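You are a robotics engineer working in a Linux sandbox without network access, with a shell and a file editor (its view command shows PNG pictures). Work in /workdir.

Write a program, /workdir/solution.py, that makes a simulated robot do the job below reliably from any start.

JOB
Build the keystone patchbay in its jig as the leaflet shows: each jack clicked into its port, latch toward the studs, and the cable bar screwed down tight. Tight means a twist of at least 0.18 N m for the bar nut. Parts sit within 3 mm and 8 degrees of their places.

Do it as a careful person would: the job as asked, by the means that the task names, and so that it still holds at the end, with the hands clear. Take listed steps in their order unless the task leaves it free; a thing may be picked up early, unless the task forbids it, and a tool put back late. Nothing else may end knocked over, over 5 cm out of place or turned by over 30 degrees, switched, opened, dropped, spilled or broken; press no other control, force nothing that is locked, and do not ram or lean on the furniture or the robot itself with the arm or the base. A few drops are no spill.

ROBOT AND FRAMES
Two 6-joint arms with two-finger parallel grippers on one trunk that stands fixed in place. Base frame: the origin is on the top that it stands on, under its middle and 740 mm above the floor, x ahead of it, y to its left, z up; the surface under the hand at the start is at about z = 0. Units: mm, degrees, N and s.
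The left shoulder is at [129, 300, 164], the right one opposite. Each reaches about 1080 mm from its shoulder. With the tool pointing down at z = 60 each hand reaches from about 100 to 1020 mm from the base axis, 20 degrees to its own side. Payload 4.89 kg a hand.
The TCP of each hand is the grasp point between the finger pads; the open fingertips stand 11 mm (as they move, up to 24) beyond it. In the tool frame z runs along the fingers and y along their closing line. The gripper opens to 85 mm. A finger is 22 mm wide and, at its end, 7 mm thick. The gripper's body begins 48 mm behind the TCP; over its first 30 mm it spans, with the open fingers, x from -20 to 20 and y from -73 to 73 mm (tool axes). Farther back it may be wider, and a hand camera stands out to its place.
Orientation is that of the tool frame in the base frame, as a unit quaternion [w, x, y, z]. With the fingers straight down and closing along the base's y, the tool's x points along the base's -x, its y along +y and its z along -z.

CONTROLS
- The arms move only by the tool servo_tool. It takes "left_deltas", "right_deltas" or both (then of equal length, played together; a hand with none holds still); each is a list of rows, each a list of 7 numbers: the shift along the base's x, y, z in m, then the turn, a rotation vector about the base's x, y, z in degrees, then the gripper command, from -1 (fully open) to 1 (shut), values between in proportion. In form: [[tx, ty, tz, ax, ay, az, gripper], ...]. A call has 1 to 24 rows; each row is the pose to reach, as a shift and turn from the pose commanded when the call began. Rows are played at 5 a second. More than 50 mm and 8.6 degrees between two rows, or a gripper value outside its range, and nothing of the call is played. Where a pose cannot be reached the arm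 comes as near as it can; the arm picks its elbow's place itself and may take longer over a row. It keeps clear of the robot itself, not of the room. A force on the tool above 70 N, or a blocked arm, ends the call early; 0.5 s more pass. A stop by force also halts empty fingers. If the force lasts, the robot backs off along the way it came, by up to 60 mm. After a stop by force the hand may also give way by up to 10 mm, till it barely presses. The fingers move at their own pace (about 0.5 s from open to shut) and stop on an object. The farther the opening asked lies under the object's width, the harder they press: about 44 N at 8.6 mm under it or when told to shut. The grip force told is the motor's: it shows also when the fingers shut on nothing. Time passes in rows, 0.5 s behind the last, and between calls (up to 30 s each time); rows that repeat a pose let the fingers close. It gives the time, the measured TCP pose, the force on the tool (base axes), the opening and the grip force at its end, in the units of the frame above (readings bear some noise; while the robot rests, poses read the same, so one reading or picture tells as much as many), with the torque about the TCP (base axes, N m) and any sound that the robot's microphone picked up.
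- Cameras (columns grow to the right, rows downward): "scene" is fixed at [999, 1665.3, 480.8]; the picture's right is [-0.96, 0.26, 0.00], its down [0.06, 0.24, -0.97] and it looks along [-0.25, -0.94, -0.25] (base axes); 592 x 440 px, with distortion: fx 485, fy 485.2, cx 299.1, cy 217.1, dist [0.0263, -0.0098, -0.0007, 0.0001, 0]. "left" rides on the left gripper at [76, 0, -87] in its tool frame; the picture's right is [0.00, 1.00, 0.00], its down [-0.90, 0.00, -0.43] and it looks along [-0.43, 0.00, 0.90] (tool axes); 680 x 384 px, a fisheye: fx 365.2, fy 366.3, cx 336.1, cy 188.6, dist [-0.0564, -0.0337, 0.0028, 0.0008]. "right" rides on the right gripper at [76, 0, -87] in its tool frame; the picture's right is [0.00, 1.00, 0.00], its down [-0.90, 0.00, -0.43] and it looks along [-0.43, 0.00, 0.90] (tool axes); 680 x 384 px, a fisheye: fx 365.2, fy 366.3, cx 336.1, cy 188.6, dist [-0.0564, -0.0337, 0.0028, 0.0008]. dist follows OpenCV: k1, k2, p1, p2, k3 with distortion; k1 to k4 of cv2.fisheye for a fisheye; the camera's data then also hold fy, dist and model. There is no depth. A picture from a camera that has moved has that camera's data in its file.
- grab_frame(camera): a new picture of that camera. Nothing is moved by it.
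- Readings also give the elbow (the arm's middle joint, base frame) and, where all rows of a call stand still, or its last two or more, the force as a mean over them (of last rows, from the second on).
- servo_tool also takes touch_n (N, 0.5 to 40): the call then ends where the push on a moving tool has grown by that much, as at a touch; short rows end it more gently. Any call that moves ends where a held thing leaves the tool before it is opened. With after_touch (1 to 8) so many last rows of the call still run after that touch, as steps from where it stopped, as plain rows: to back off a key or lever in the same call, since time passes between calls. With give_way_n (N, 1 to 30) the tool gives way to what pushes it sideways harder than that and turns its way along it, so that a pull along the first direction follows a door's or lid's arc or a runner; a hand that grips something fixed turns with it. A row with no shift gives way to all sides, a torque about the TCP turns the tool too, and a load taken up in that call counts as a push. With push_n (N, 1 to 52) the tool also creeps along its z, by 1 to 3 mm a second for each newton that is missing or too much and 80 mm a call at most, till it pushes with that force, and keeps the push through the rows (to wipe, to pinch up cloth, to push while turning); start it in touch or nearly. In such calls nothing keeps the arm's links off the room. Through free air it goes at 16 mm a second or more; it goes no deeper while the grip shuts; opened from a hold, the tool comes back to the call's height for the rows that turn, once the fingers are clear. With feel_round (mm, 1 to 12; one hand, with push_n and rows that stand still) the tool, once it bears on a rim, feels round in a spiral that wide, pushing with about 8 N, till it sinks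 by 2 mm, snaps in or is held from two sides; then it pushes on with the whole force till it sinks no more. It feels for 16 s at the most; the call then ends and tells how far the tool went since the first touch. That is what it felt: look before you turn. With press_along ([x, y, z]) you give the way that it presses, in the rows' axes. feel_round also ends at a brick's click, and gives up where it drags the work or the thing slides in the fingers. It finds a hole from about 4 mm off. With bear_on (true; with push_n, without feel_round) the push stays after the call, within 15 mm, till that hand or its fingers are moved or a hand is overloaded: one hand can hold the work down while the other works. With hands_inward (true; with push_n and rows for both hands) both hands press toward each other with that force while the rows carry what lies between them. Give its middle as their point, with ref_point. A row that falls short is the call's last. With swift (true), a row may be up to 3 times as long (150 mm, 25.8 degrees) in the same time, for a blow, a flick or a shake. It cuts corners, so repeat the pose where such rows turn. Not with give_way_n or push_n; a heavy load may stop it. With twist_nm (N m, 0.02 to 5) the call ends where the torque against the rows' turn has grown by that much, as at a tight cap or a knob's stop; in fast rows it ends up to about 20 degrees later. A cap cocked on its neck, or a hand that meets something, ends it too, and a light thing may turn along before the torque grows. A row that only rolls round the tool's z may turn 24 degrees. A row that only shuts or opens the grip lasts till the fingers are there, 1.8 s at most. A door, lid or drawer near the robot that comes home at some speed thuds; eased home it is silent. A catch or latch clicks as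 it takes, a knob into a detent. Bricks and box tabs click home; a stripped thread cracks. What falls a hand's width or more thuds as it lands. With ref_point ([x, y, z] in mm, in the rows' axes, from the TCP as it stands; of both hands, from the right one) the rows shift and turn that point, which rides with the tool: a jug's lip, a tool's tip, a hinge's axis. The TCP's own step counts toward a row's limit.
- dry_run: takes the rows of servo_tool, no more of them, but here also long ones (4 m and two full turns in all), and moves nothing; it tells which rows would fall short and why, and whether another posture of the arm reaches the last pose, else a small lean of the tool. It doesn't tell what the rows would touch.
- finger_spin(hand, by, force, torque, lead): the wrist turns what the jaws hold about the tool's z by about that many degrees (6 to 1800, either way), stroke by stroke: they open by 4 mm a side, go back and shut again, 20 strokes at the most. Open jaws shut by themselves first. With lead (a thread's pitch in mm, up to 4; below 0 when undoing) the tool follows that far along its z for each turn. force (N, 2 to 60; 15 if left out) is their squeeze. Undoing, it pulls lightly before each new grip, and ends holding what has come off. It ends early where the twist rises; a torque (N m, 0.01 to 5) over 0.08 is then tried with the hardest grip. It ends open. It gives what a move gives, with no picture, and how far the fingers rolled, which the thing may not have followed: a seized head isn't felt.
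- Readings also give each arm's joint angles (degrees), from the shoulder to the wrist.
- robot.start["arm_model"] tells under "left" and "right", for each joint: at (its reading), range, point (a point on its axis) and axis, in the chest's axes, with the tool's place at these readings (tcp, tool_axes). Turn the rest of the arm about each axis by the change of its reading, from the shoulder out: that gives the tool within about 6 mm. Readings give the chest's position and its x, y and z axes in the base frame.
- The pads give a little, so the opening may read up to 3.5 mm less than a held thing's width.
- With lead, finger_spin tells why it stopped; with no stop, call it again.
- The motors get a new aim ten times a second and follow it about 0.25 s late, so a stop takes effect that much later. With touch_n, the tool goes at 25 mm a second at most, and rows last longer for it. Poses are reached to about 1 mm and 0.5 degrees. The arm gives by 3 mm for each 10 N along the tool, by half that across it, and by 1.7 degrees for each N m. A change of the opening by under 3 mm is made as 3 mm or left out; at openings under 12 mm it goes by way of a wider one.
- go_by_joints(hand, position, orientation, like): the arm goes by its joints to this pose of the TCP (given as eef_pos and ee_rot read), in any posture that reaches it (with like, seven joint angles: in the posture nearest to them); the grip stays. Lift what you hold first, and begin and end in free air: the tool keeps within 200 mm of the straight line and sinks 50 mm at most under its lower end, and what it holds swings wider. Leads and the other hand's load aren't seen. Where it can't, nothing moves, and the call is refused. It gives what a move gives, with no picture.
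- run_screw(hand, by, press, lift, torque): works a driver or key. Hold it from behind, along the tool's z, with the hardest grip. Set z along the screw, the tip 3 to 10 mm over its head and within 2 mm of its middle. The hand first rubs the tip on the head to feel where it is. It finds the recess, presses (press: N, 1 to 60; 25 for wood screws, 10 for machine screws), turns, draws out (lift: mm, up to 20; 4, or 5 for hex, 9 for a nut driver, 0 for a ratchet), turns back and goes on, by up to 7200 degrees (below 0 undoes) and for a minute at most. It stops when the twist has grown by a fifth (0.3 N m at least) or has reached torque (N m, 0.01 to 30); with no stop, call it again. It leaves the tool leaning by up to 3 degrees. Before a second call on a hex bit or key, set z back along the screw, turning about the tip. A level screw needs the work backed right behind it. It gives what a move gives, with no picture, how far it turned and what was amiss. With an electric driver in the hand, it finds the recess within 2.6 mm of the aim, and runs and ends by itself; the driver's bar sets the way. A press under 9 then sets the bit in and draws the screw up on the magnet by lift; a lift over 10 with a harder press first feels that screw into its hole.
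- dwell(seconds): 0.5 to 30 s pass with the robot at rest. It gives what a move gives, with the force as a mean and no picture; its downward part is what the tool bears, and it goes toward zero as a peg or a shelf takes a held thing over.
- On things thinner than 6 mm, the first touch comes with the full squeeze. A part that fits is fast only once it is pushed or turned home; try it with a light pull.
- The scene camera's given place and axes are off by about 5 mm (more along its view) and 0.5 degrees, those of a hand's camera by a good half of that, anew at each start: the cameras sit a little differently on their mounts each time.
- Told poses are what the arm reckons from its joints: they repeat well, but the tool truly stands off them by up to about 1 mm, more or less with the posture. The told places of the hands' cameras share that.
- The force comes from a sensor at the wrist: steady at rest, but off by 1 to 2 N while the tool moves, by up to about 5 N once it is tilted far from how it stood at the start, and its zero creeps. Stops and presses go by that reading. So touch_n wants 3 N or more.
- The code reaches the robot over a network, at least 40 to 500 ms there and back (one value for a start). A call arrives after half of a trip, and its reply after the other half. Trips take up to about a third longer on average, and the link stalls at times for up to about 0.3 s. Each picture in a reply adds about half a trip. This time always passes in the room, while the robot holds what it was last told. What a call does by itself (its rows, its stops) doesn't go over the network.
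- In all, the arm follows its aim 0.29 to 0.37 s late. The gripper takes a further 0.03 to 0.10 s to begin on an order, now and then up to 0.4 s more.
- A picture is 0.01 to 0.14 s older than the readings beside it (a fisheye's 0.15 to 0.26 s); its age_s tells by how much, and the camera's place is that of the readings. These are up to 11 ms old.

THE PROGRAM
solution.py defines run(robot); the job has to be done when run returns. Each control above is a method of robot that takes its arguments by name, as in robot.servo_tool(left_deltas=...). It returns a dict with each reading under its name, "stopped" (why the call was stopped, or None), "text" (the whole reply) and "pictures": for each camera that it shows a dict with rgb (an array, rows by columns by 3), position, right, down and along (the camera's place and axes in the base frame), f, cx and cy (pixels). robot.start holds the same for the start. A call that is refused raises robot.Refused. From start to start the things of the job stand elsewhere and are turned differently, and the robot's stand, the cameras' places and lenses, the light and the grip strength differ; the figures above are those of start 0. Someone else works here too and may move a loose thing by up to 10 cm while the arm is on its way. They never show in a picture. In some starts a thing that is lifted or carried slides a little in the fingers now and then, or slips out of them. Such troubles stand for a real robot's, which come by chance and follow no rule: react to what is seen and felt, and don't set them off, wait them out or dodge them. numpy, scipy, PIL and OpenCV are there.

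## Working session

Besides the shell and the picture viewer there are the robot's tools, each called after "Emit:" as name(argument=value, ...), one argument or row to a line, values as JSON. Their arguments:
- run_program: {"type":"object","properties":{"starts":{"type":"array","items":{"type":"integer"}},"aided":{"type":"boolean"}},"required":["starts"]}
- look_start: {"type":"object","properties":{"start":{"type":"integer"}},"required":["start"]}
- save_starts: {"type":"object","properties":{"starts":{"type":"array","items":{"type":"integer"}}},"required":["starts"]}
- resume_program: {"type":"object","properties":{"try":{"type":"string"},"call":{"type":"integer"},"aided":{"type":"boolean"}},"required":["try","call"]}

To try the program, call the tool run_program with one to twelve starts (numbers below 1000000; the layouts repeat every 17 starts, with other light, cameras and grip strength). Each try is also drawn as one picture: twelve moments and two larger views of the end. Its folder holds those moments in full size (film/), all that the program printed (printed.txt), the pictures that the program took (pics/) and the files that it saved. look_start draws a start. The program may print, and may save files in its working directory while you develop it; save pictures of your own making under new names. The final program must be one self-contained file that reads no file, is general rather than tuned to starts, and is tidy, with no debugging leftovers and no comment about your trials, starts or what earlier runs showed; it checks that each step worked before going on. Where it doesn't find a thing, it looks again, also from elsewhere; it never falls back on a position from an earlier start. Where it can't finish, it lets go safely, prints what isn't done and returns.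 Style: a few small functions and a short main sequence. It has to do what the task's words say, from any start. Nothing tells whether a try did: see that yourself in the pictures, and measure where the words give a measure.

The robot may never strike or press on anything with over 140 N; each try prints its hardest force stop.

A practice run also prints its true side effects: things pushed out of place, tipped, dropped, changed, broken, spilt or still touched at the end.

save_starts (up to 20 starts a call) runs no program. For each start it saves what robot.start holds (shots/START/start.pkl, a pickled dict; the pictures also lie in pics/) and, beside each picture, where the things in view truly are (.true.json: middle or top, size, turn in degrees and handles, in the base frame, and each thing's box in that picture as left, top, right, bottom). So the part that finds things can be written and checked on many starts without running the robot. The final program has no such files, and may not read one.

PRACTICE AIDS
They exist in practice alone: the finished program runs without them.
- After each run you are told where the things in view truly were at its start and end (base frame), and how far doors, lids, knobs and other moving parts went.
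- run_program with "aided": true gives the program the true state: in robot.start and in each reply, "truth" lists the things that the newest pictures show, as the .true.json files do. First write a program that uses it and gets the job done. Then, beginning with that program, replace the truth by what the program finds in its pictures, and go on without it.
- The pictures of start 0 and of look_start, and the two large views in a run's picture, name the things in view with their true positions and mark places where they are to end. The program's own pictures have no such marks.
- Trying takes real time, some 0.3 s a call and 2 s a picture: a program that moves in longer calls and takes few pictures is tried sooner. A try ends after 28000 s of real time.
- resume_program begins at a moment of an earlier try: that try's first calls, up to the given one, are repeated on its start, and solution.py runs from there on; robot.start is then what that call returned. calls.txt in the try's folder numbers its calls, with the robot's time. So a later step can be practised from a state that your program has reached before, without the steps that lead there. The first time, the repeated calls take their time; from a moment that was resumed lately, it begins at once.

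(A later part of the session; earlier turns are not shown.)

Emit:
run_program(
  starts=[20,21,22,23],
  aided=true,
)

```text
start 20: the program ran to its end; ended at 594 s after 271 calls; force stops 0; side effects: none; picture: runs/025_start20/film.png
truly, at the start (base frame, mm): spacer tube middle [465.0, 566.0, 25.0], turned 30.0 degrees; spacer tube middle [404.0, 479.0, 25.0], turned -138.0 degrees; cable bar middle [390.0, 284.0, 23.0], turned -135.0 degrees; panel jack middle [603.0, 521.0, 17.0], turned -36.0 degrees; panel jack middle [298.0, 59.0, 17.0], turned -128.0 degrees; panel jack middle [222.0, 427.0, 17.0], turned 61.0 degrees; panel jack middle [165.0, 56.0, 17.0], turned -143.0 degrees; panel jack middle [427.0, 369.0, 17.0], turned -4.0 degrees; panel jack middle [553.0, 358.0, 17.0], turned 32.0 degrees; panel jack middle [294.0, 259.0, 17.0], turned 19.0 degrees; panel jack middle [198.0, 232.0, 17.0], turned -128.0 degrees; bar nut middle [472.0, 310.0, 16.0], turned 44.0 degrees; patchbay leaflet middle [552.0, 130.0, 133.0], turned -134.0 degrees; keystone panel middle [298.0, 376.0, 35.0], turned -135.0 degrees; patchbay kit board middle [348.0, 327.0, 10.0], turned -135.0 degrees; blue network lead middle [567.0, 749.0, 3.0]
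truly, at the end (base frame, mm): spacer tube middle [283.0, 307.0, 15.0], turned 123.0 degrees; spacer tube middle [386.0, 443.0, 34.0], turned 63.0 degrees; cable bar middle [390.0, 284.0, 23.0], turned -135.0 degrees; panel jack middle [603.0, 521.0, 17.0], turned -36.0 degrees; panel jack middle [298.0, 59.0, 17.0], turned -128.0 degrees; panel jack middle [222.0, 427.0, 17.0], turned 61.0 degrees; panel jack middle [165.0, 56.0, 17.0], turned -143.0 degrees; panel jack middle [288.0, 369.0, 25.0], turned -136.0 degrees; panel jack middle [553.0, 358.0, 17.0], turned 33.0 degrees; panel jack middle [294.0, 259.0, 17.0], turned 19.0 degrees; panel jack middle [198.0, 232.0, 17.0], turned -128.0 degrees; bar nut middle [472.0, 310.0, 16.0], turned 44.0 degrees; bar nut middle [0.0, 121.0, 8.0], turned -140.0 degrees
Trouble with the spacer on stud 2: the right arm did not get through: stopped in row 15 (right hand): the held thing left the tool; the commanded pose is now the measured one.
Trouble with the spacer on stud 2: no hand can get hold of the steel spacer.
Trouble with the spacer on stud 2: no hand can get hold of the steel spacer.
Trouble with the spacer on stud 2: no hand can get hold of the steel spacer.
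Trouble with the spacer on stud 2: no hand can get hold of the steel spacer.
Trouble with the spacer on stud 2: no hand can get hold of the steel spacer.
Trouble with the spacer on stud 2: no hand can get hold of the steel spacer.
Not done: the spacer on stud 2, the cable bar on the spacers, the nut on stud 1, the nut on stud 2.
sim 593.5 real 844 calls 271

start 21: the program ran to its end; ended at 542 s after 197 calls; force stops 0; side effects: none; picture: runs/025_start21/film.png
truly, at the start (base frame, mm): spacer tube middle [534.0, 395.0, 25.0], turned -94.0 degrees; spacer tube middle [392.0, 210.0, 25.0], turned -96.0 degrees; cable bar middle [355.0, 249.0, 23.0], turned -135.0 degrees; panel jack middle [480.0, 590.0, 17.0], turned -56.0 degrees; panel jack middle [-15.0, 181.0, 17.0], turned 100.0 degrees; panel jack middle [465.0, 299.0, 17.0], turned 81.0 degrees; panel jack middle [250.0, 6.0, 17.0], turned 168.0 degrees; panel jack middle [528.0, 282.0, 17.0], turned 17.0 degrees; panel jack middle [603.0, 502.0, 11.0], turned 7.0 degrees; panel jack middle [122.0, 44.0, 17.0], turned -38.0 degrees; panel jack middle [231.0, 390.0, 17.0], turned 23.0 degrees; bar nut middle [364.0, 340.0, 16.0], turned 44.0 degrees; bar nut middle [125.0, 199.0, 16.0], turned -105.0 degrees; patchbay leaflet middle [537.0, 93.0, 133.0], turned -136.0 degrees; keystone panel middle [263.0, 341.0, 35.0], turned -135.0 degrees; patchbay kit board middle [313.0, 291.0, 10.0], turned -135.0 degrees
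truly, at the end (base frame, mm): spacer tube middle [534.0, 395.0, 25.0], turned -94.0 degrees; spacer tube middle [392.0, 210.0, 25.0], turned -96.0 degrees; cable bar middle [355.0, 249.0, 23.0], turned -135.0 degrees; panel jack middle [480.0, 590.0, 17.0], turned -56.0 degrees; panel jack middle [-15.0, 181.0, 17.0], turned 100.0 degrees; panel jack middle [465.0, 299.0, 17.0], turned 81.0 degrees; panel jack middle [250.0, 6.0, 17.0], turned 168.0 degrees; panel jack middle [248.0, 243.0, 19.0], turned 37.0 degrees; panel jack middle [603.0, 502.0, 11.0], turned 7.0 degrees; panel jack middle [122.0, 44.0, 17.0], turned -38.0 degrees; panel jack middle [231.0, 390.0, 17.0], turned 24.0 degrees; bar nut middle [364.0, 340.0, 16.0], turned 44.0 degrees; bar nut middle [125.0, 199.0, 16.0], turned -105.0 degrees
Trouble with the white jack in port 5: the right arm was stopped in row 5 (right hand): the held thing left the tool; the commanded pose is now the measured one.
Trouble with the white jack in port 5: the white jack is no longer where it was.
Trouble with the white jack in port 5: the white jack is no longer where it was.
Trouble with the white jack in port 5: the white jack is no longer where it was.
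Trouble with the white jack in port 5: the white jack is no longer where it was.
Trouble with the white jack in port 5: the white jack is no longer where it was.
Trouble with the white jack in port 5: the white jack is no longer where it was.
Not done: the white jack in port 5, the spacer on stud 1, the spacer on stud 2, the cable bar on the spacers, the nut on stud 1, the nut on stud 2.
sim 541.8 real 720 calls 197

start 22: the program ran to its end; ended at 408 s after 213 calls; force stops 0; side effects: none; picture: runs/025_start22/film.png
truly, at the start (base frame, mm): spacer tube middle [504.0, 264.0, 25.0], turned -153.0 degrees; spacer tube middle [465.0, 491.0, 25.0], turned 14.0 degrees; cable bar middle [355.0, 249.0, 23.0], turned -135.0 degrees; panel jack middle [362.0, 320.0, 17.0], turned -76.0 degrees; panel jack middle [293.0, 116.0, 17.0], turned -146.0 degrees; panel jack middle [424.0, 384.0, 17.0], turned -36.0 degrees; panel jack middle [101.0, -5.0, 11.0], turned -147.0 degrees; panel jack middle [561.0, 570.0, 9.0], turned -64.0 degrees; panel jack middle [605.0, 369.0, 17.0], turned -94.0 degrees; panel jack middle [221.0, 217.0, 17.0], turned 3.0 degrees; panel jack middle [135.0, 338.0, 17.0], turned 156.0 degrees; bar nut middle [346.0, 139.0, 16.0], turned 124.0 degrees; bar nut middle [290.0, 257.0, 16.0], turned -19.0 degrees; patchbay leaflet middle [520.0, 79.0, 133.0], turned -137.0 degrees; keystone panel middle [263.0, 341.0, 35.0], turned -135.0 degrees; patchbay kit board middle [313.0, 291.0, 10.0], turned -135.0 degrees
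truly, at the end (base frame, mm): spacer tube middle [196.0, 255.0, 34.0], turned -69.0 degrees; spacer tube middle [349.0, 407.0, 34.0], turned -68.0 degrees; cable bar middle [355.0, 249.0, 23.0], turned -135.0 degrees; panel jack middle [362.0, 320.0, 17.0], turned 51.0 degrees; panel jack middle [293.0, 115.0, 17.0], turned 121.0 degrees; panel jack middle [424.0, 384.0, 17.0], turned 58.0 degrees; panel jack middle [101.0, -5.0, 11.0], turned -147.0 degrees; panel jack middle [252.0, 334.0, 25.0], turned -135.0 degrees; panel jack middle [605.0, 369.0, 17.0], turned 50.0 degrees; panel jack middle [221.0, 217.0, 17.0], turned 68.0 degrees; panel jack middle [135.0, 338.0, 17.0], turned 103.0 degrees; bar nut middle [347.0, 139.0, 16.0], turned 124.0 degrees; bar nut middle [290.0, 257.0, 16.0], turned -19.0 degrees; patchbay kit board middle [313.0, 291.0, 10.0], turned -135.0 degrees; keystone panel middle [263.0, 340.0, 35.0], turned -135.0 degrees; patchbay leaflet middle [520.0, 79.0, 133.0], turned -137.0 degrees
solution.py:955: RuntimeWarning: invalid value encountered in scalar divide
  pattern[..., BODY] -= 0.5 * (fringe - fringe.sum() / fringe.size)
~~~~~~^^^^^^^^^^^^^^^^^^
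  File "solution.py", line 1204, in approach
    if distance > 4 or angle > 8 or Search(part, [shot], 3).match(part.pose)[2] < 0.25:
                                    ~~~~~~~~~~~~~~~~~~~~~~~~~~~~~^^^^^^^^^^^
  File "solution.py", line 956, in match
    score = score + cv2.matchTemplate(maps.astype(np.float32), pattern.astype(np.float32), cv2.TM_CCORR)
                    ~~~~~~~~~~~~~~~~~^^^^^^^^^^^^^^^^^^^^^^^^^^^^^^^^^^^^^^^^^^^^^^^^^^^^^^^^^^^^^^^^^^^
cv2.error: OpenCV(4.12.0) /io/opencv/modules/imgproc/src/templmatch.cpp:587: error: (-215:Assertion failed) corr.rows <= img.rows + templ.rows - 1 && corr.cols <= img.cols + templ.cols - 1 in function 'crossCorr'


sim 408.1 real 586 calls 213

start 23: the program ran to its end; ended at 364 s after 194 calls; force stops 0; side effects: none; picture: runs/025_start23/film.png
truly, at the start (base frame, mm): spacer tube middle [646.0, 604.0, 17.0], turned 136.0 degrees; spacer tube middle [421.0, 206.0, 25.0], turned 175.0 degrees; cable bar middle [390.0, 284.0, 23.0], turned -135.0 degrees; panel jack middle [372.0, 577.0, 17.0], turned 16.0 degrees; panel jack middle [488.0, 305.0, 17.0], turned -10.0 degrees; panel jack middle [547.0, 510.0, 17.0], turned -84.0 degrees; panel jack middle [238.0, 422.0, 17.0], turned 46.0 degrees; panel jack middle [591.0, 369.0, 17.0], turned -30.0 degrees; panel jack middle [449.0, 404.0, 17.0], turned 87.0 degrees; panel jack middle [389.0, 337.0, 17.0], turned 64.0 degrees; panel jack middle [213.0, 18.0, 17.0], turned -4.0 degrees; bar nut middle [333.0, 148.0, 16.0], turned 144.0 degrees; bar nut middle [125.0, 141.0, 17.0], turned 58.0 degrees; patchbay leaflet middle [558.0, 118.0, 133.0], turned -134.0 degrees; blue network lead middle [567.0, 749.0, 3.0]; patchbay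 kit board middle [348.0, 327.0, 10.0], turned -135.0 degrees
truly, at the end (base frame, mm): spacer tube middle [646.0, 604.0, 17.0], turned 136.0 degrees; spacer tube middle [421.0, 206.0, 25.0], turned 175.0 degrees; cable bar middle [390.0, 284.0, 23.0], turned -135.0 degrees; panel jack middle [372.0, 576.0, 17.0], turned 16.0 degrees; panel jack middle [488.0, 305.0, 17.0], turned -10.0 degrees; panel jack middle [547.0, 510.0, 17.0], turned -85.0 degrees; panel jack middle [238.0, 422.0, 17.0], turned 47.0 degrees; panel jack middle [288.0, 369.0, 25.0], turned -135.0 degrees; panel jack middle [449.0, 404.0, 17.0], turned 88.0 degrees; panel jack middle [389.0, 337.0, 17.0], turned 65.0 degrees; panel jack middle [213.0, 18.0, 17.0], turned -4.0 degrees; bar nut middle [333.0, 148.0, 16.0], turned 144.0 degrees; bar nut middle [125.0, 141.0, 17.0], turned 58.0 degrees
Trouble with the white jack in port 5: the white jack is not in the fingers as it should be.
Trouble with the spacer on stud 1: no hand can get hold of the steel spacer.
Trouble with the spacer on stud 1: no hand can get hold of the steel spacer.
Trouble with the spacer on stud 1: no hand can get hold of the steel spacer.
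Trouble with the spacer on stud 1: no hand can get hold of the steel spacer.
Trouble with the spacer on stud 1: no hand can get hold of the steel spacer.
Trouble with the spacer on stud 1: no hand can get hold of the steel spacer.
Trouble with the spacer on stud 1: no hand can get hold of the steel spacer.
Not done: the spacer on stud 1, the spacer on stud 2, the cable bar on the spacers, the nut on stud 1, the nut on stud 2.
sim 364.4 real 523 calls 194
```

```bash
cd /workdir; ls; wc -l src/*; cat build.sh; ls runs | tail -20
```

```text
__pycache__
build.sh
cal.pkl
cal0.pkl
cam.py
cols.pkl
crop1.py
dbg.py
dev.py
ex1.py
ex10.py
ex11.py
ex2.py
ex3.py
ex4.py
ex5.py
ex6.py
ex7.py
ex8.py
ex9.py
ex_common.py
ex_head.py
fit0.pkl
fit0.py
kin0.py
lab.pkl
lay.pkl
lay.py
layouts.txt
mkresume.py
mont.py
o1.py
pics
res0.pkl
res1.pkl
runs
shots
solution.py
src
start0
t1.py
t2.py
t3.py
t4.py
t5.py
t5s.py
t6.py
t7.py
t_cal.py
t_col.py
t_dry.py
t_find.py
t_fk.py
t_h.py
t_jack.py
t_kin.py
t_plan.py
t_prof.py
t_v.py
v
   93 src/a_geometry.py
   97 src/b_models.py
  159 src/c_vision.py
  245 src/d_arm.py
  131 src/e_cell.py
   96 src/f_panel.py
  216 src/g_parts.py
  119 src/h_plan.py
  169 src/i_skills.py
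   80 src/j_job.py
 1405 total
#!/bin/bash
# usage: build.sh [experiment file]  - concatenates the sources (and an experiment) into solution.py
cd /workdir; cat src/*.py $@ > solution.py; python3 -m py_compile solution.py
019_start22
019_start23
019_start24
019_start25
019_start27
019_start28
019_start29
019_start30
019_start31
020_start17
020_start18
020_start19
021_start17
022_start19
023_start17
024_start17
025_start20
025_start21
025_start22
025_start23
```

```bash
cd /workdir; cat src/a_*.py src/b_*.py
```

```text
import collections
import contextlib
import functools
import itertools

import cv2
import numpy as np
from scipy import linalg, ndimage
from scipy.spatial.transform import Rotation

X, Y, Z = np.eye(3)


# ---------------------------------------------------------------- frames

def unit(v):
    return v / np.linalg.norm(v, axis=-1, keepdims=True)


def frame(axes=np.eye(3), origin=(0, 0, 0)):
    pose = np.eye(4)
    pose[:3, :3], pose[:3, 3] = axes, origin
    return pose


def shift(x=0.0, y=0.0, z=0.0):
    return frame(origin=(x, y, z))


def turn(axis, degrees=1.0):
    return frame(cv2.Rodrigues(np.radians(np.asarray(axis, float) * degrees))[0])


def inverse(pose):
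    return frame(pose[:3, :3].T, -pose[:3, :3].T @ pose[:3, 3])


def carry(pose, points):
    return np.asarray(points) @ pose[:3, :3].T + pose[:3, 3]


def nudged(pose, step):
    """The pose after a shift (mm) and a turn about its own origin (degrees), both in base axes."""
    return frame(turn(step[3:])[:3, :3] @ pose[:3, :3], pose[:3, 3] + step[:3])


def step_between(start, goal):
    spin = Rotation.from_matrix(goal[:3, :3] @ start[:3, :3].T).as_rotvec(degrees=True)
    return np.r_[goal[:3, 3] - start[:3, 3], spin]


def apart(a, b):
    """Distance (mm) and angle (degrees) between two poses."""
    step = step_between(a, b)
    return np.linalg.norm(step[:3]), np.linalg.norm(step[3:])


def heading(v):
    return np.degrees(np.arctan2(v[1], v[0]))


# ---------------------------------------------------------------- shapes

BODY, CAP, DARK, OTHER = range(4)


class Piece:
    """A convex solid between two polygons."""

    def __init__(self, bottom, top, paint=OTHER):
        self.corners, self.paint = np.vstack([bottom, top]), paint
        self.middle = self.corners.mean(0)
        self.radius = np.linalg.norm(self.corners - self.middle, axis=1).max()
        normals = np.vstack([np.cross(np.roll(bottom, -1, 0) - bottom, top - bottom),
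                             [np.cross(ring[1] - ring[0], ring[2] - ring[0]) for ring in (bottom, top)]])
        anchors = np.vstack([bottom, bottom[0], top[0]])
        self.normals = unit(normals * np.sign((normals * (anchors - self.middle)).sum(1))[:, None])
        self.offsets = (self.normals * anchors).sum(1)


def oblong(x0, x1, y0, y1, z):
    return np.array([[x0, y0, z], [x1, y0, z], [x1, y1, z], [x0, y1, z]], float)


def box(x0, x1, y0, y1, z0, z1, paint=OTHER):
    return Piece(oblong(x0, x1, y0, y1, z0), oblong(x0, x1, y0, y1, z1), paint)


def drum(radius, z0, z1, paint=OTHER, x=0.0, y=0.0, sides=12):
    angles = np.arange(sides) * 2 * np.pi / sides
    reach = radius * 2 / (1 + np.cos(np.pi / sides))
    ring = np.c_[x + reach * np.cos(angles), y + reach * np.sin(angles), np.zeros(sides)]
    return Piece(ring + z0 * Z, ring + z1 * Z, paint)


# ---------------------------------------------------------------- the hand and the kit

CAMERA_MOUNT = frame([[0, -0.9028, -0.4300], [1, 0, 0], [0, -0.4300, 0.9028]], (76.3, 0, -86.9))
LENS_BLUR = 1.2
MISFIT_SCALE = 14.0


def fingertip(gap):
    """How far the fingertips stand beyond the TCP at this opening."""
    return 24.2 - 57 * (1 - np.sqrt(1 - (gap / 114 - 0.096) ** 2))


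def finger_shape(gap):
    tip, half = fingertip(gap), gap / 2
    return [box(-11, 11, *sorted(side * np.array([half, half + thick])), tip - 45, tip - back)
            for side in (-1, 1) for thick, back in ((7, 0), (13, 7))]


class Kind:
    """A kind of part about the middle of its bounding box: how it can rest, be gripped and be turned into itself."""

    def __init__(self, name, shape, rests, grips, depths, safe_rests=1, twins=(np.eye(4),)):
        corners = np.vstack([piece.corners for piece in shape])
        self.name, self.rests, self.safe_rests, self.twins = name, rests, safe_rests, twins
        self.middle, self.half = (corners.max(0) + corners.min(0)) / 2, np.ptp(corners, axis=0) / 2
        self.shape = [Piece(*np.split(piece.corners - self.middle, 2), piece.paint) for piece in shape]
        self.corners = corners - self.middle
        self.grasps = [(grip @ turn(Y, angle) @ turn(Z, flip) @ shift(z=depth - fingertip(self.width(grip))),
                        2 * order + depths[0] - depth) for order, grip in enumerate(grips)
                       for angle in range(0, 360, 15) for flip in (0, 180) for depth in depths]

    def width(self, grasp):
        return 2 * np.abs(grasp[:3, 1]) @ self.half

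    def balls(self):
        """A row of balls that covers it."""
        end = np.eye(3)[self.half.argmax()] * self.half.max() * 0.8
        return rod_balls([(-end, end, np.hypot(*np.sort(self.half)[:2]))])

    def lowered(self, pose, level):
        """The pose raised or lowered until the part touches this level."""
        return shift(z=level - carry(pose, self.corners)[:, 2].min()) @ pose

    def resting(self, ground, step):
        """Its poses on a point of the ground, on each face that it rests on and turned in steps of so many degrees."""
        for rest in self.rests:
            yaws = [0] if self.round(rest) else range(0, 360, step)
            yield [self.lowered(shift(*ground) @ turn(Z, yaw) @ rest, ground[2]) for yaw in yaws]

    def round(self, pose):
        """Whether it looks the same at any yaw in this pose."""
        return len(self.twins) > 4 and abs(pose[2, 2]) > 0.7


def twins(step):
    return [turn(Z, yaw) @ turn(X, flip) for flip in (0, 180) for yaw in range(0, 360, step)]


# A jack's z runs from its nose to its cap, and its y points to the latch.
JACK = Kind("jack", [
    Piece(oblong(-5.7, 5.7, -6.5, 6.5, 0), oblong(-7.2, 7.2, -8.05, 8.05, 1.7), BODY),
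    box(-7.2, 7.2, -8.05, 8.05, 1.7, 9.3, BODY), box(-8.1, 8.1, -9.65, 9.65, 9.3, 26.1, BODY),
    box(-4.3, 4.3, 10.2, 13, 10.9, 26.1, BODY), box(-4.3, 4.3, 10.2, 14.9, 26.1, 28.5, BODY),
    box(-6.85, 6.85, -8, 8, 26.1, 31.2, CAP), box(-2.35, 2.35, -7.5, 7.5, 31, 31.3, BODY),
    box(-6, 6, -4.5, 4.5, -0.05, 0.1, DARK),
    *(box(x - 1.35, x + 1.35, y - 0.85, y + 0.85, 31, 31.3) for x in (-5.2, 5.2) for y in (-5.3, -1.8, 1.8, 5.3))],
    rests=[np.eye(4), turn(Y, 90), turn(Y, -90), turn(X, 90), turn(X, -83), turn(X, 180)],
    grips=[shift(z=2.9), shift(0, -2.6, 2.4) @ turn(Z, 90), shift(y=-2.6) @ turn(X, 90)], depths=(3.5, 0.5, -2.5),
    safe_rests=3)
SPACER = Kind("spacer", [drum(7, 0.1, 33.9, sides=16), drum(6.9, 0, 34, CAP, sides=16), drum(3.2, -0.1, 34.1, DARK)],
              rests=[np.eye(4), turn(Y, 90)], grips=[np.eye(4)], depths=(0, -4), twins=twins(30))
NUT = Kind("nut", [drum(13, 0, 15, BODY, sides=20), drum(3, -0.1, 15.1, DARK)],
           rests=[np.eye(4), turn(Y, 90)], grips=[np.eye(4)], depths=(3.5, 0), twins=twins(30))
BAR = Kind("bar", [box(-120, 120, -9, 9, 0, 5, CAP), *(drum(3.2, -0.1, 5.1, DARK, x) for x in (-108, 108)),
                   *(drum(2, -0.1, 5.1, DARK, x, sides=8) for x in range(-84, 85, 24))],
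           rests=[np.eye(4)], grips=[shift(x) for x in (0, -40, 40)], depths=(6.5, 0.5), twins=twins(180))

# The panel's frame lies on the table under its middle: x from port 1 to port 8, y toward the studs.
BOARD_TOP, PANEL_TOP, REST_TOP, STUD_TOP = 8.0, 16.2, 20.0, 62.3
PORTS = {number: np.array([24.0 * number - 108, -4.8]) for number in range(1, 9)}
STUDS = [np.array([x, 13.9]) for x in (-108.0, 108.0)]


def panel_shape():
    webs = np.r_[-127, [x + side for x, _ in PORTS.values() for side in (-7.6, 7.6)], 127].reshape(-1, 2)
    plates = [(-127, 127, -26.9, -13.2), (-127, 127, 3.6, 26.9)] + [(*web, -13.2, 3.6) for web in webs]
    corners = [(*sorted(np.multiply(xs, a)), *sorted(np.multiply(ys, b))) for a in (-1, 1) for b in (-1, 1)
               for xs, ys in (((109.5, 127.9), (27.8, 33.2)), ((127.9, 133.3), (13.7, 33.2)))]
    return ([box(*plate, BOARD_TOP, PANEL_TOP) for plate in plates]
            + [box(*corner, BOARD_TOP, 14.3) for corner in corners]
            + [drum(2.7, PANEL_TOP, STUD_TOP, OTHER, *stud, 6) for stud in STUDS]
            + [box(-121, -102.6, -24.2, -11.7, 15, PANEL_TOP + 0.2)])


PANEL = panel_shape()
```

```bash
cd /workdir; cat src/c_*.py src/d_*.py
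```

```text
# ---------------------------------------------------------------- pictures

class Shot:
    """One picture of a hand camera, with the true camera pose as far as it is known."""

    def __init__(self, picture, arm, rods):
        self.lens, self.arm, self.gap = picture, arm, arm.gap
        self.rgb = picture["rgb"].astype(np.float32)
        axes = np.array([picture["right"], picture["down"], picture["along"]], float).T
        self.told = frame(Rotation.from_matrix(axes).as_matrix(), picture["position"])
        self.tool = self.told @ inverse(CAMERA_MOUNT)
        self.blockers = np.vstack([placed(hand_balls(round(self.gap)), self.tool) + (0, 0, 0, 3), rod_balls(rods)])

    @property
    def pose(self):
        return self.told @ self.arm.mount_error

    def project(self, points):
        x, y, z = np.moveaxis(carry(inverse(self.pose), points), -1, 0)
        radius = np.maximum(np.hypot(x, y), 1e-9)
        angle = np.minimum(np.arctan2(radius, z), 1.15)
        bent = angle * np.polyval([*self.lens["dist"][::-1], 1], angle ** 2) / radius
        return np.stack([self.lens["cx"] + self.lens["f"] * x * bent,
                         self.lens["cy"] + self.lens["fy"] * y * bent], -1).astype(np.float32)

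    def sample(self, points, blur=0.0):
        """The colours at a grid of points, and which of them lie in the picture."""
        pixels = self.project(points)
        size = np.array(self.rgb.shape[1::-1])
        inside = ((pixels > 1) & (pixels < size - 2)).all(-1)
        inside &= np.linalg.norm(pixels - size / 2, axis=-1) < 0.48 * size[0]
        rgb = cv2.GaussianBlur(self.rgb, (0, 0), blur) if blur > 0.3 else self.rgb
        return cv2.remap(rgb, pixels, None, cv2.INTER_LINEAR, borderMode=cv2.BORDER_REPLICATE), inside

    def top_view(self, points):
        """The colours at a grid of points, and which of them are in the picture and not behind the robot."""
        rgb, inside = self.sample(points)
        toward, radius = self.blockers[:, :3] - self.pose[:3, 3], self.blockers[:, 3]
        tangent = np.sqrt(np.maximum((toward ** 2).sum(1) - radius ** 2, 0))
        hidden = unit(points[::4, ::4] - self.pose[:3, 3]) @ toward[tangent > radius].T > tangent[tangent > radius]
        return rgb, inside & (cv2.resize(hidden.any(-1).astype(np.float32), inside.shape[::-1]) == 0)


def cast(eye, rays, shape, pose):
    """Depth, face number and paint of what each ray hits first on a shape."""
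    start, ways = carry(inverse(pose), eye), (pose[:3, :3].T @ rays.T).astype(np.float32)
    depth = np.full(len(rays), np.inf, np.float32)
    face, paint = np.zeros(len(rays), int), np.full(len(rays), OTHER)
    for number, piece in enumerate(shape):
        toward = (piece.middle - start).astype(np.float32)
        least = np.sqrt(toward @ toward - piece.radius ** 2) if toward @ toward > piece.radius ** 2 else -np.inf
        near = np.flatnonzero(toward @ ways > least)
        room = (piece.offsets - piece.normals @ start).astype(np.float32)
        if not len(near) or room.min() >= 0:
            continue
        rate = (piece.normals / (room[:, None] + 1e-9)).astype(np.float32) @ ways[:, near]
        front = np.flatnonzero(room < 0)
        enter = rate[front].min(0)
        hit = (enter > np.maximum(rate[room >= 0].max(0), 1e-9)) & (enter * depth[near] > 1)
        near = near[hit]
        depth[near], paint[near] = 1 / enter[hit], piece.paint
        face[near] = 32 * number + front[rate[front][:, hit].argmin(0)]
    return depth, face, paint


class Patch:
    """A window of a shot, redrawn as a pinhole picture about a point, to compare shapes with."""

    def __init__(self, shot, centre, size, scale, scene=(), right=None):
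        self.eye, self.scale = shot.pose[:3, 3], scale
        along = unit(centre - self.eye)
        down = unit(np.cross(along, shot.pose[:3, 0] if right is None else right))
        self.axes = np.array([np.cross(down, along), down, along]).T
        self.range = np.linalg.norm(centre - self.eye)
        self.focal = scale * self.range
        width, height = (int(side * scale) for side in size)
        self.size = height, width
        rows, columns = np.mgrid[:height, :width]
        self.grid = np.stack([columns - (width - 1) / 2, rows - (height - 1) / 2, 0 * rows + self.focal], -1)
        zoom = self.focal / shot.lens["f"]
        self.rgb, self.inside = shot.sample(self.eye + self.grid @ self.axes.T, 0.6 / zoom)
        self.blur = np.hypot(LENS_BLUR * zoom, 0.7)
        dither = np.stack([(columns * 0.755 + rows * 0.57) % 1, (columns * 0.57 + rows * 0.755 + 0.5) % 1,
                           0 * rows + 0.5], -1) - 0.5
        self.rays = unit((self.grid + dither).reshape(-1, 3) @ self.axes.T)
        self.depth, self.face = np.full(len(self.rays), 1e4, np.float32), np.zeros(len(self.rays), int)
        for number, (shape, pose) in enumerate([(finger_shape(shot.gap), shot.tool), *scene]):
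            depth, face, _ = cast(self.eye, self.rays, shape, pose)
            nearer = depth < self.depth
            self.depth[nearer], self.face[nearer] = depth[nearer], face[nearer] + 4096 * (number + 1)

    def draw(self, shape, pose):
        """Depth (infinite off the shape), face number and paint per pixel, with the scene around it."""
        depth, face, paint = cast(self.eye, self.rays, shape, pose)
        seen = depth < self.depth + 3
        maps = np.where(seen, depth, np.inf), np.where(seen, face + 1, self.face), np.where(seen, paint, OTHER)
        return [m.reshape(self.size) for m in maps]

    def shade(self, face):
        """The picture that fits best if the colour varies smoothly within each face."""
        _, face = np.unique(face, return_inverse=True)
        face, cell = face.reshape(self.size), max(2.5 * self.scale, 3)
        rows, columns = np.mgrid[:self.size[0], :self.size[1]] / cell + 1
        high, wide = int(rows.max()) + 3, int(columns.max()) + 3
        slot = ((face * high + (rows + 0.5).astype(int)) * wide + (columns + 0.5).astype(int)).ravel()
        rim = cv2.morphologyEx(face.astype(np.float32), cv2.MORPH_GRADIENT, np.ones((3, 3))) > 0
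        weight = (np.exp(-5 * cv2.GaussianBlur(rim.astype(np.float32), (0, 0), self.blur)) * self.inside).ravel()

        def gather(values):
            sums = np.bincount(slot, weight * values, (face.max() + 1) * high * wide).reshape(-1, high, wide)
            return ndimage.gaussian_filter(sums, (0, 1.2, 1.2), mode="constant", truncate=3)

        total, fitted = gather(1.0) + 1e-6, np.zeros_like(self.rgb)
        lookup = np.stack([columns, rows + face * high], -1).astype(np.float32)
        for _ in range(2):
            rest = (self.rgb - fitted).reshape(-1, 3)
            atlas = np.stack([gather(channel) / total for channel in rest.T], -1).reshape(-1, wide, 3)
            sharp = cv2.remap(atlas.astype(np.float32), lookup, None, cv2.INTER_LINEAR)
            fitted += cv2.GaussianBlur(sharp, (0, 0), self.blur)
        return fitted

    def compare(self, shape, pose):
        """Misfit of the shape at this pose, with its normal equations for a small step of the pose."""
        depth, face, _ = self.draw(shape, pose)
        fitted = self.shade(face)
        error = self.rgb - fitted
        squared = (error ** 2).sum(-1) / MISFIT_SCALE ** 2
        misfit = np.log1p(squared)[self.inside].sum() / self.scale ** 2
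        reach = 2 * int(2 * self.blur) + 1
        depth = cv2.erode(np.minimum(depth, 1e4), np.ones((reach, reach)))
        used = (depth < np.minimum(self.depth.reshape(self.size) + 8, 1e4)) & self.inside
        local = unit(self.grid[used]) * depth[used, None]
        d_row, d_column = (g[used] * self.focal / local[:, 2:] for g in np.gradient(fitted, axis=(0, 1)))
        d_along = -(d_column * local[:, :1] + d_row * local[:, 1:2]) / local[:, 2:]
        by_shift = -np.stack([d_column, d_row, d_along], -1) @ self.axes.T
        lever = local @ self.axes.T + self.eye - pose[:3, 3]
        slope = np.concatenate([by_shift, np.radians(np.cross(lever[:, None], by_shift))], -1).reshape(-1, 6)
        weighted = slope.T * np.repeat(1 / (1 + squared[used] / 4), 3) / (MISFIT_SCALE * self.scale) ** 2
        return misfit, weighted @ slope, weighted @ error[used].ravel()


def holding(give, axes=np.eye(3)):
    """The stiffness that lets a pose give by about so many mm and degrees along and about these axes."""
    both = np.kron(np.eye(2), axes)
    return both @ np.diag(1 / np.square(give)) @ both.T


def refine(shape, start, patches, stiffness, rounds=12):
    """The pose near start at which a shape fits the patches best, and the misfit there."""
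    pose = start
    for _ in range(rounds):
        misfit, normal, pull = map(sum, zip(*(patch.compare(shape, pose) for patch in patches)))
        step = 1.3 * np.linalg.solve(normal + stiffness, pull - stiffness @ step_between(start, pose))
        pose = nudged(pose, step)
        if np.abs(step).max() < 0.06:
            break
    return pose, misfit


# ---------------------------------------------------------------- clearances

class Trouble(Exception):
    """A step did not go as planned."""


@functools.lru_cache(None)
def hand_balls(gap):
    """Balls (x, y, z, radius in the tool frame) that cover the fingers, the gripper and its camera."""
    tip, half = fingertip(gap), gap / 2
    knuckle, crank = np.array([half + 25, tip - 45]), np.array([57 + gap / 14, -62 - gap / 4])
    finger = [(x, half + 3.5, tip - 3, 3.5) for x in (-8, -3, 3, 8)]
    finger += [(x, half + 6.5, tip - back, 6.5) for x in (-5, 5) for back in (12, 20, 28, 36)]
    finger += [(x, *(knuckle + (crank - knuckle) * t), 9) for x in (-5, 5) for t in (0, 1 / 3, 2 / 3, 1)]
    finger += [(x, y, z, 10) for x in (-10, 10) for y, z in ((half + 10, tip - 47), (half / 2 + 14, -55))]
    body = [(0, y, z, 22) for y in (-20, 20) for z in (-70, -88)] + [(0, 0, z, 42) for z in (-115, -138, -160)]
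    camera = [(-42, 0, -92, 17), (-42, 0, -110, 17), (55, 0, -112, 14), (81, 0, -97, 22)]
    return np.vstack([finger, np.multiply(finger, (1, -1, 1, 1)), body, camera])


def placed(balls, pose):
    return np.c_[carry(pose, balls[:, :3]), balls[:, 3]]


def rod_balls(rods):
    """Balls that stand in for rods, each given as two ends and a radius."""
    a, b, radius = (np.array(column) for column in zip(*rods))
    counts = (np.linalg.norm(b - a, axis=1) / radius).astype(int) + 2
    along = np.concatenate([np.arange(count) / (count - 1) for count in counts])[:, None]
    return np.c_[a.repeat(counts, 0) + along * (b - a).repeat(counts, 0), radius.repeat(counts)]


def rod_distance(balls, rods):
    """The least gap between any ball and any rod."""
    a, b, radius = (np.array(column) for column in zip(*rods))
    offset, span = balls.T[:3, None] - a.T[..., None], (b - a).T[..., None]
    along = np.clip(sum(offset * span) / sum(span * span), 0, 1)
    return (np.sqrt(sum((offset - along * span) ** 2)) - radius[:, None] - balls[:, 3]).min()


class Room:
    """Boxes to keep clear of, each given as a pose and two opposite corners."""

    def __init__(self, boxes):
        boxes = [(inverse(pose @ shift(*np.mean(corners, 0))), np.ptp(corners, axis=0) / 2)
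                 for pose, corners in boxes]
        self.into, self.half = (np.array(column) for column in zip(*boxes))

    def clearance(self, balls):
        """The least gap between any ball and any box."""
        x, y, z = (np.abs(self.into[:, axis, :3] @ balls.T[:3] + self.into[:, axis, 3:]) - self.half[:, axis, None]
                   for axis in range(3))
        outside = np.sqrt(sum(np.maximum(beyond, 0) ** 2 for beyond in (x, y, z)))
        return (outside + np.minimum(np.maximum(np.maximum(x, y), z), 0) - balls[:, 3]).min()


# ---------------------------------------------------------------- arms

UPPER_ARM, FOREARM, WRIST_SIDE, WRIST_LINK, TOOL_LENGTH = 425, 392, 134, 100, 242
TRUNK = [(np.array([0, 0, 0]), np.array([0, 0, 90]), 55), (np.array([0, 0, 90]), np.array([-110, 0, 850]), 28)]
SELF_MARGIN, LINK_MARGIN = 28, 35


def line(start, goal, pace=40.0):
    """Poses on the straight way to a goal, at most pace mm apart."""
    step = step_between(start, goal)
    count = int(max(np.linalg.norm(step[:3]) / pace, np.linalg.norm(step[3:]) / 7)) + 1
    return [nudged(start, step * (i + 1) / count) for i in range(count)]


def pointing(point, yaw, lean=0.0):
    """A tool pose at a point: fingers down, camera on the side opposite yaw, leaning to that side."""
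    return shift(*point) @ turn(Z, yaw) @ turn(Y, 180 - lean)


class Arm:
    """One arm: its kinematics, its last readings and its moves."""

    def __init__(self, robot, name):
        self.robot, self.name, self.side = robot, name, 1 if name == "left" else -1
        model = robot.start["arm_model"][name]
        self.shoulder = np.add(robot.start["chest position"], model["point"][0])
        self.limits = np.delete(model["range"], 2, 0) + (2, -2)
        self.mount_error, self.wood = np.eye(4), None
        self.opening, self.part, self.grasp = 85.0, None, None
        self.read(robot.start)
        self.aim, self.tare = self.pose, self.force

    def read(self, reply):
        w, x, y, z = reply[self.name + "_ee_rot"]
        self.pose = frame(Rotation.from_quat([x, y, z, w]).as_matrix(), reply[self.name + "_eef_pos"])
        self.joints = np.delete(reply[self.name + "_joint angles"], 2)
        self.gap = reply[self.name + "_finger_gap"]
        self.force = np.array(reply[self.name + "_wrist_force"], float)
        self.reply = reply

    def held(self):
        """The pose of the part in the hand."""
        return self.pose @ inverse(self.grasp)

    def balls(self, gap):
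        """Balls in the tool frame that cover the hand and what it holds."""
        load = [placed(self.part.kind.balls(), inverse(self.grasp))] if self.part else []
        return np.vstack([hand_balls(round(gap)), *load])

    def solve(self, pose):
        """Joint angles for a tool pose, elbow up and wrist outward, or None."""
        along = pose[:3, 2]
        wrist = pose[:3, 3] - TOOL_LENGTH * along - self.shoulder
        radius = np.hypot(wrist[0], wrist[1])
        if radius < WRIST_SIDE + 5:
            return None
        swing = np.arctan2(wrist[1], wrist[0]) + self.side * np.arcsin(WRIST_SIDE / radius)
        out, left = np.array([np.cos(swing), np.sin(swing), 0]), np.array([-np.sin(swing), np.cos(swing), 0])
        link = unit(np.array([-along[2] * left[1], along[2] * left[0], along @ out]))
        reach, rise = (wrist - WRIST_LINK * link) @ np.array([out, Z]).T
        cosine = (reach ** 2 + rise ** 2 - UPPER_ARM ** 2 - FOREARM ** 2) / (2 * UPPER_ARM * FOREARM)
        if abs(cosine) > 1:
            return None
        elbow = np.arccos(cosine)
        lift = np.arctan2(reach, rise) - np.arctan2(FOREARM * np.sin(elbow), UPPER_ARM + FOREARM * cosine)
        joints = np.degrees([-self.side * swing, lift, elbow, lift + elbow + np.arctan2(link[2], link @ out),
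                             np.arccos(-self.side * along @ left),
                             np.arctan2(-self.side * link @ pose[:3, 1], -link @ pose[:3, 0])])
        fits = (joints > self.limits[:, 0]).all() and (joints < self.limits[:, 1]).all()
        return joints if fits and joints[2] > 15 and 20 < joints[4] < 160 else None

    def skeleton(self, joints):
        """The tool pose for these joint angles, and the links as rods (end, end, radius)."""
        swing, lift, elbow, pitch, yaw, roll = np.radians(joints)
        out = np.array([np.cos(swing), -self.side * np.sin(swing), 0])
        inward = self.side * np.array([out[1], -out[0], 0])
        bend = self.shoulder + UPPER_ARM * (np.sin(lift) * out + np.cos(lift) * Z)
        end = bend + FOREARM * (np.sin(lift + elbow) * out + np.cos(lift + elbow) * Z)
        dip = lift + elbow - pitch
        link, up = np.cos(dip) * out - np.sin(dip) * Z, np.sin(dip) * out + np.cos(dip) * Z
        along = np.cos(yaw) * inward - np.sin(yaw) * up
        knuckle = end + WRIST_SIDE * inward
        wrist = knuckle + WRIST_LINK * link
        across = self.side * (np.sin(yaw) * inward + np.cos(yaw) * up)
        axes = [self.side * np.sin(roll) * across - np.cos(roll) * link,
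                -self.side * np.sin(roll) * link - np.cos(roll) * across, along]
        rods = [(self.shoulder * (1, 1, 0), self.shoulder + 20 * Z, 64),
                (self.shoulder + 38 * inward, self.shoulder + 158 * inward, 56),
                (self.shoulder + 138 * inward, bend + 138 * inward, 50),
                (bend + 27 * inward, bend + 147 * inward, 57),
                (bend + 7 * inward, end + 7 * inward, 36),
                (end - 13 * inward, knuckle, 44),
                (knuckle - 10 * link, wrist + 10 * link, 44),
                (wrist - 20 * along, wrist + 80 * along, 44)]
        return frame(np.array(axes).T, wrist + TOOL_LENGTH * along), rods

    def clearances(self, joints, hand, room, other):
        """How far the arm with these hand balls stays from the robot (the other arm as rods) and from the room."""
        pose, rods = self.skeleton(joints)
        hand, wrist = placed(hand, pose), rod_balls(rods[5:])
        whole = np.vstack([hand, wrist, rod_balls(rods[2:5])])
        robot = min(rod_distance(hand, rods[:5]), rod_distance(wrist, rods[:3]), rod_distance(whole, other))
        robot = min(robot - SELF_MARGIN, rod_distance(whole, TRUNK))
        whole[len(hand):, 3] += LINK_MARGIN
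        return np.array([robot, room.clearance(whole)])

    def swing(self, start, goal):
        """Joint angles on the way from start to goal, close enough together to be rows."""
        count = 1
        while True:
            path = np.linspace(start, goal, count + 1)
            poses = [self.skeleton(joints)[0] for joints in path]
            excess = max(np.max(np.divide(apart(a, b), (42, 7.2))) for a, b in zip(poses, poses[1:]))
            if excess <= 1:
                return list(path[1:])
            count = int(count * excess) + 1

    def rows(self, poses):
        """The rows for these poses; their turns grow steadily, also past half a turn."""
        rows, last = [], np.zeros(3)
        for pose in poses:
            step = step_between(self.aim, pose)
            other_way = step[3:] * (1 - 360 / max(np.linalg.norm(step[3:]), 1e-6))
            last = min(step[3:], other_way, key=lambda spin: np.linalg.norm(spin - last))
            rows.append([*(step[:3] / 1000), *last, 1 - self.opening / 42.5])
        return rows

    def rehearse(self, poses):
        """Whether the robot finds all of these poses in reach, one after the other."""
        rows = self.rows(poses)
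        picks = np.linspace(0, len(rows) - 1, min(len(rows), 24)).round().astype(int)
        try:
            return "fall short" not in self.robot.dry_run(**{self.name + "_deltas": [rows[i] for i in picks]})["text"]
        except self.robot.Refused:
            return False

    def servo(self, poses, opening=None, **options):
        """One call through these tool poses; the reason if it was stopped."""
        self.opening = self.opening if opening is None else opening
        self.read(self.robot.servo_tool(**{self.name + "_deltas": self.rows(poses)}, **options))
        astray = self.reply["stopped"] or "push_n" in options or apart(self.pose, poses[-1])[0] > 15
        self.aim = self.pose if astray else poses[-1]
        return self.reply["stopped"]

    def follow(self, poses, opening=None):
        """Run through tool poses in free air."""
        for first in range(0, len(poses), 22):
            stretch = poses[first:first + 22]
            stopped = self.servo(stretch + stretch[-1:], opening)
            error = step_between(stretch[-1], self.pose)
            self.aim = nudged(stretch[-1], error * (0.25 if np.abs(error).max() < 1.5 else 1))
            if stopped or np.abs(error).max() > 5:
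                raise Trouble(f"the {self.name} arm did not get through: {stopped or 'it fell short'}")
        self.tare = self.force

    def move(self, goal, opening=None, pace=40.0):
        self.follow(line(self.aim, goal, pace), opening)

    def lower(self, goal, touch, slow=5.0, beyond=3.0, pace=1.3):
        """Go down to a pose, the last mm slowly, until the hand touches; how far above the pose it ends."""
        near = shift(z=slow) @ goal
        path = line(self.aim, near, 15) if self.aim[2, 3] > near[2, 3] + 2 else []
        path += line(path[-1] if path else self.aim, shift(z=-beyond) @ goal, pace)
        stopped = self.servo(path, touch_n=touch)
        if stopped and "as was asked" not in stopped:
            raise Trouble(f"the {self.name} arm was {stopped}")
        return self.pose[2, 3] - goal[2, 3]

    def push(self, newtons, **options):
        """Push down with a force, then take the load off again; whether something snapped."""
        self.servo([self.aim] * 6, push_n=newtons, **options)
        snapped = "snap" in self.reply["text"]
        for _ in range(5):
            if self.force[2] - self.tare[2] > 3:
                self.servo([shift(z=0.27 * (self.force[2] - self.tare[2])) @ self.aim] * 4)
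        self.aim = self.pose
        return snapped

    def grip(self, opening):
        self.servo([self.aim] * 3, opening)

    def rise(self, height):
        """Go straight up from where the hand has been in touch with things."""
        stopped = self.servo(line(self.aim, shift(z=height) @ self.aim, 20) + [shift(z=height) @ self.aim])
        self.aim, self.tare = self.pose, self.force
        if stopped:
            raise Trouble(f"the {self.name} arm was {stopped}")
```

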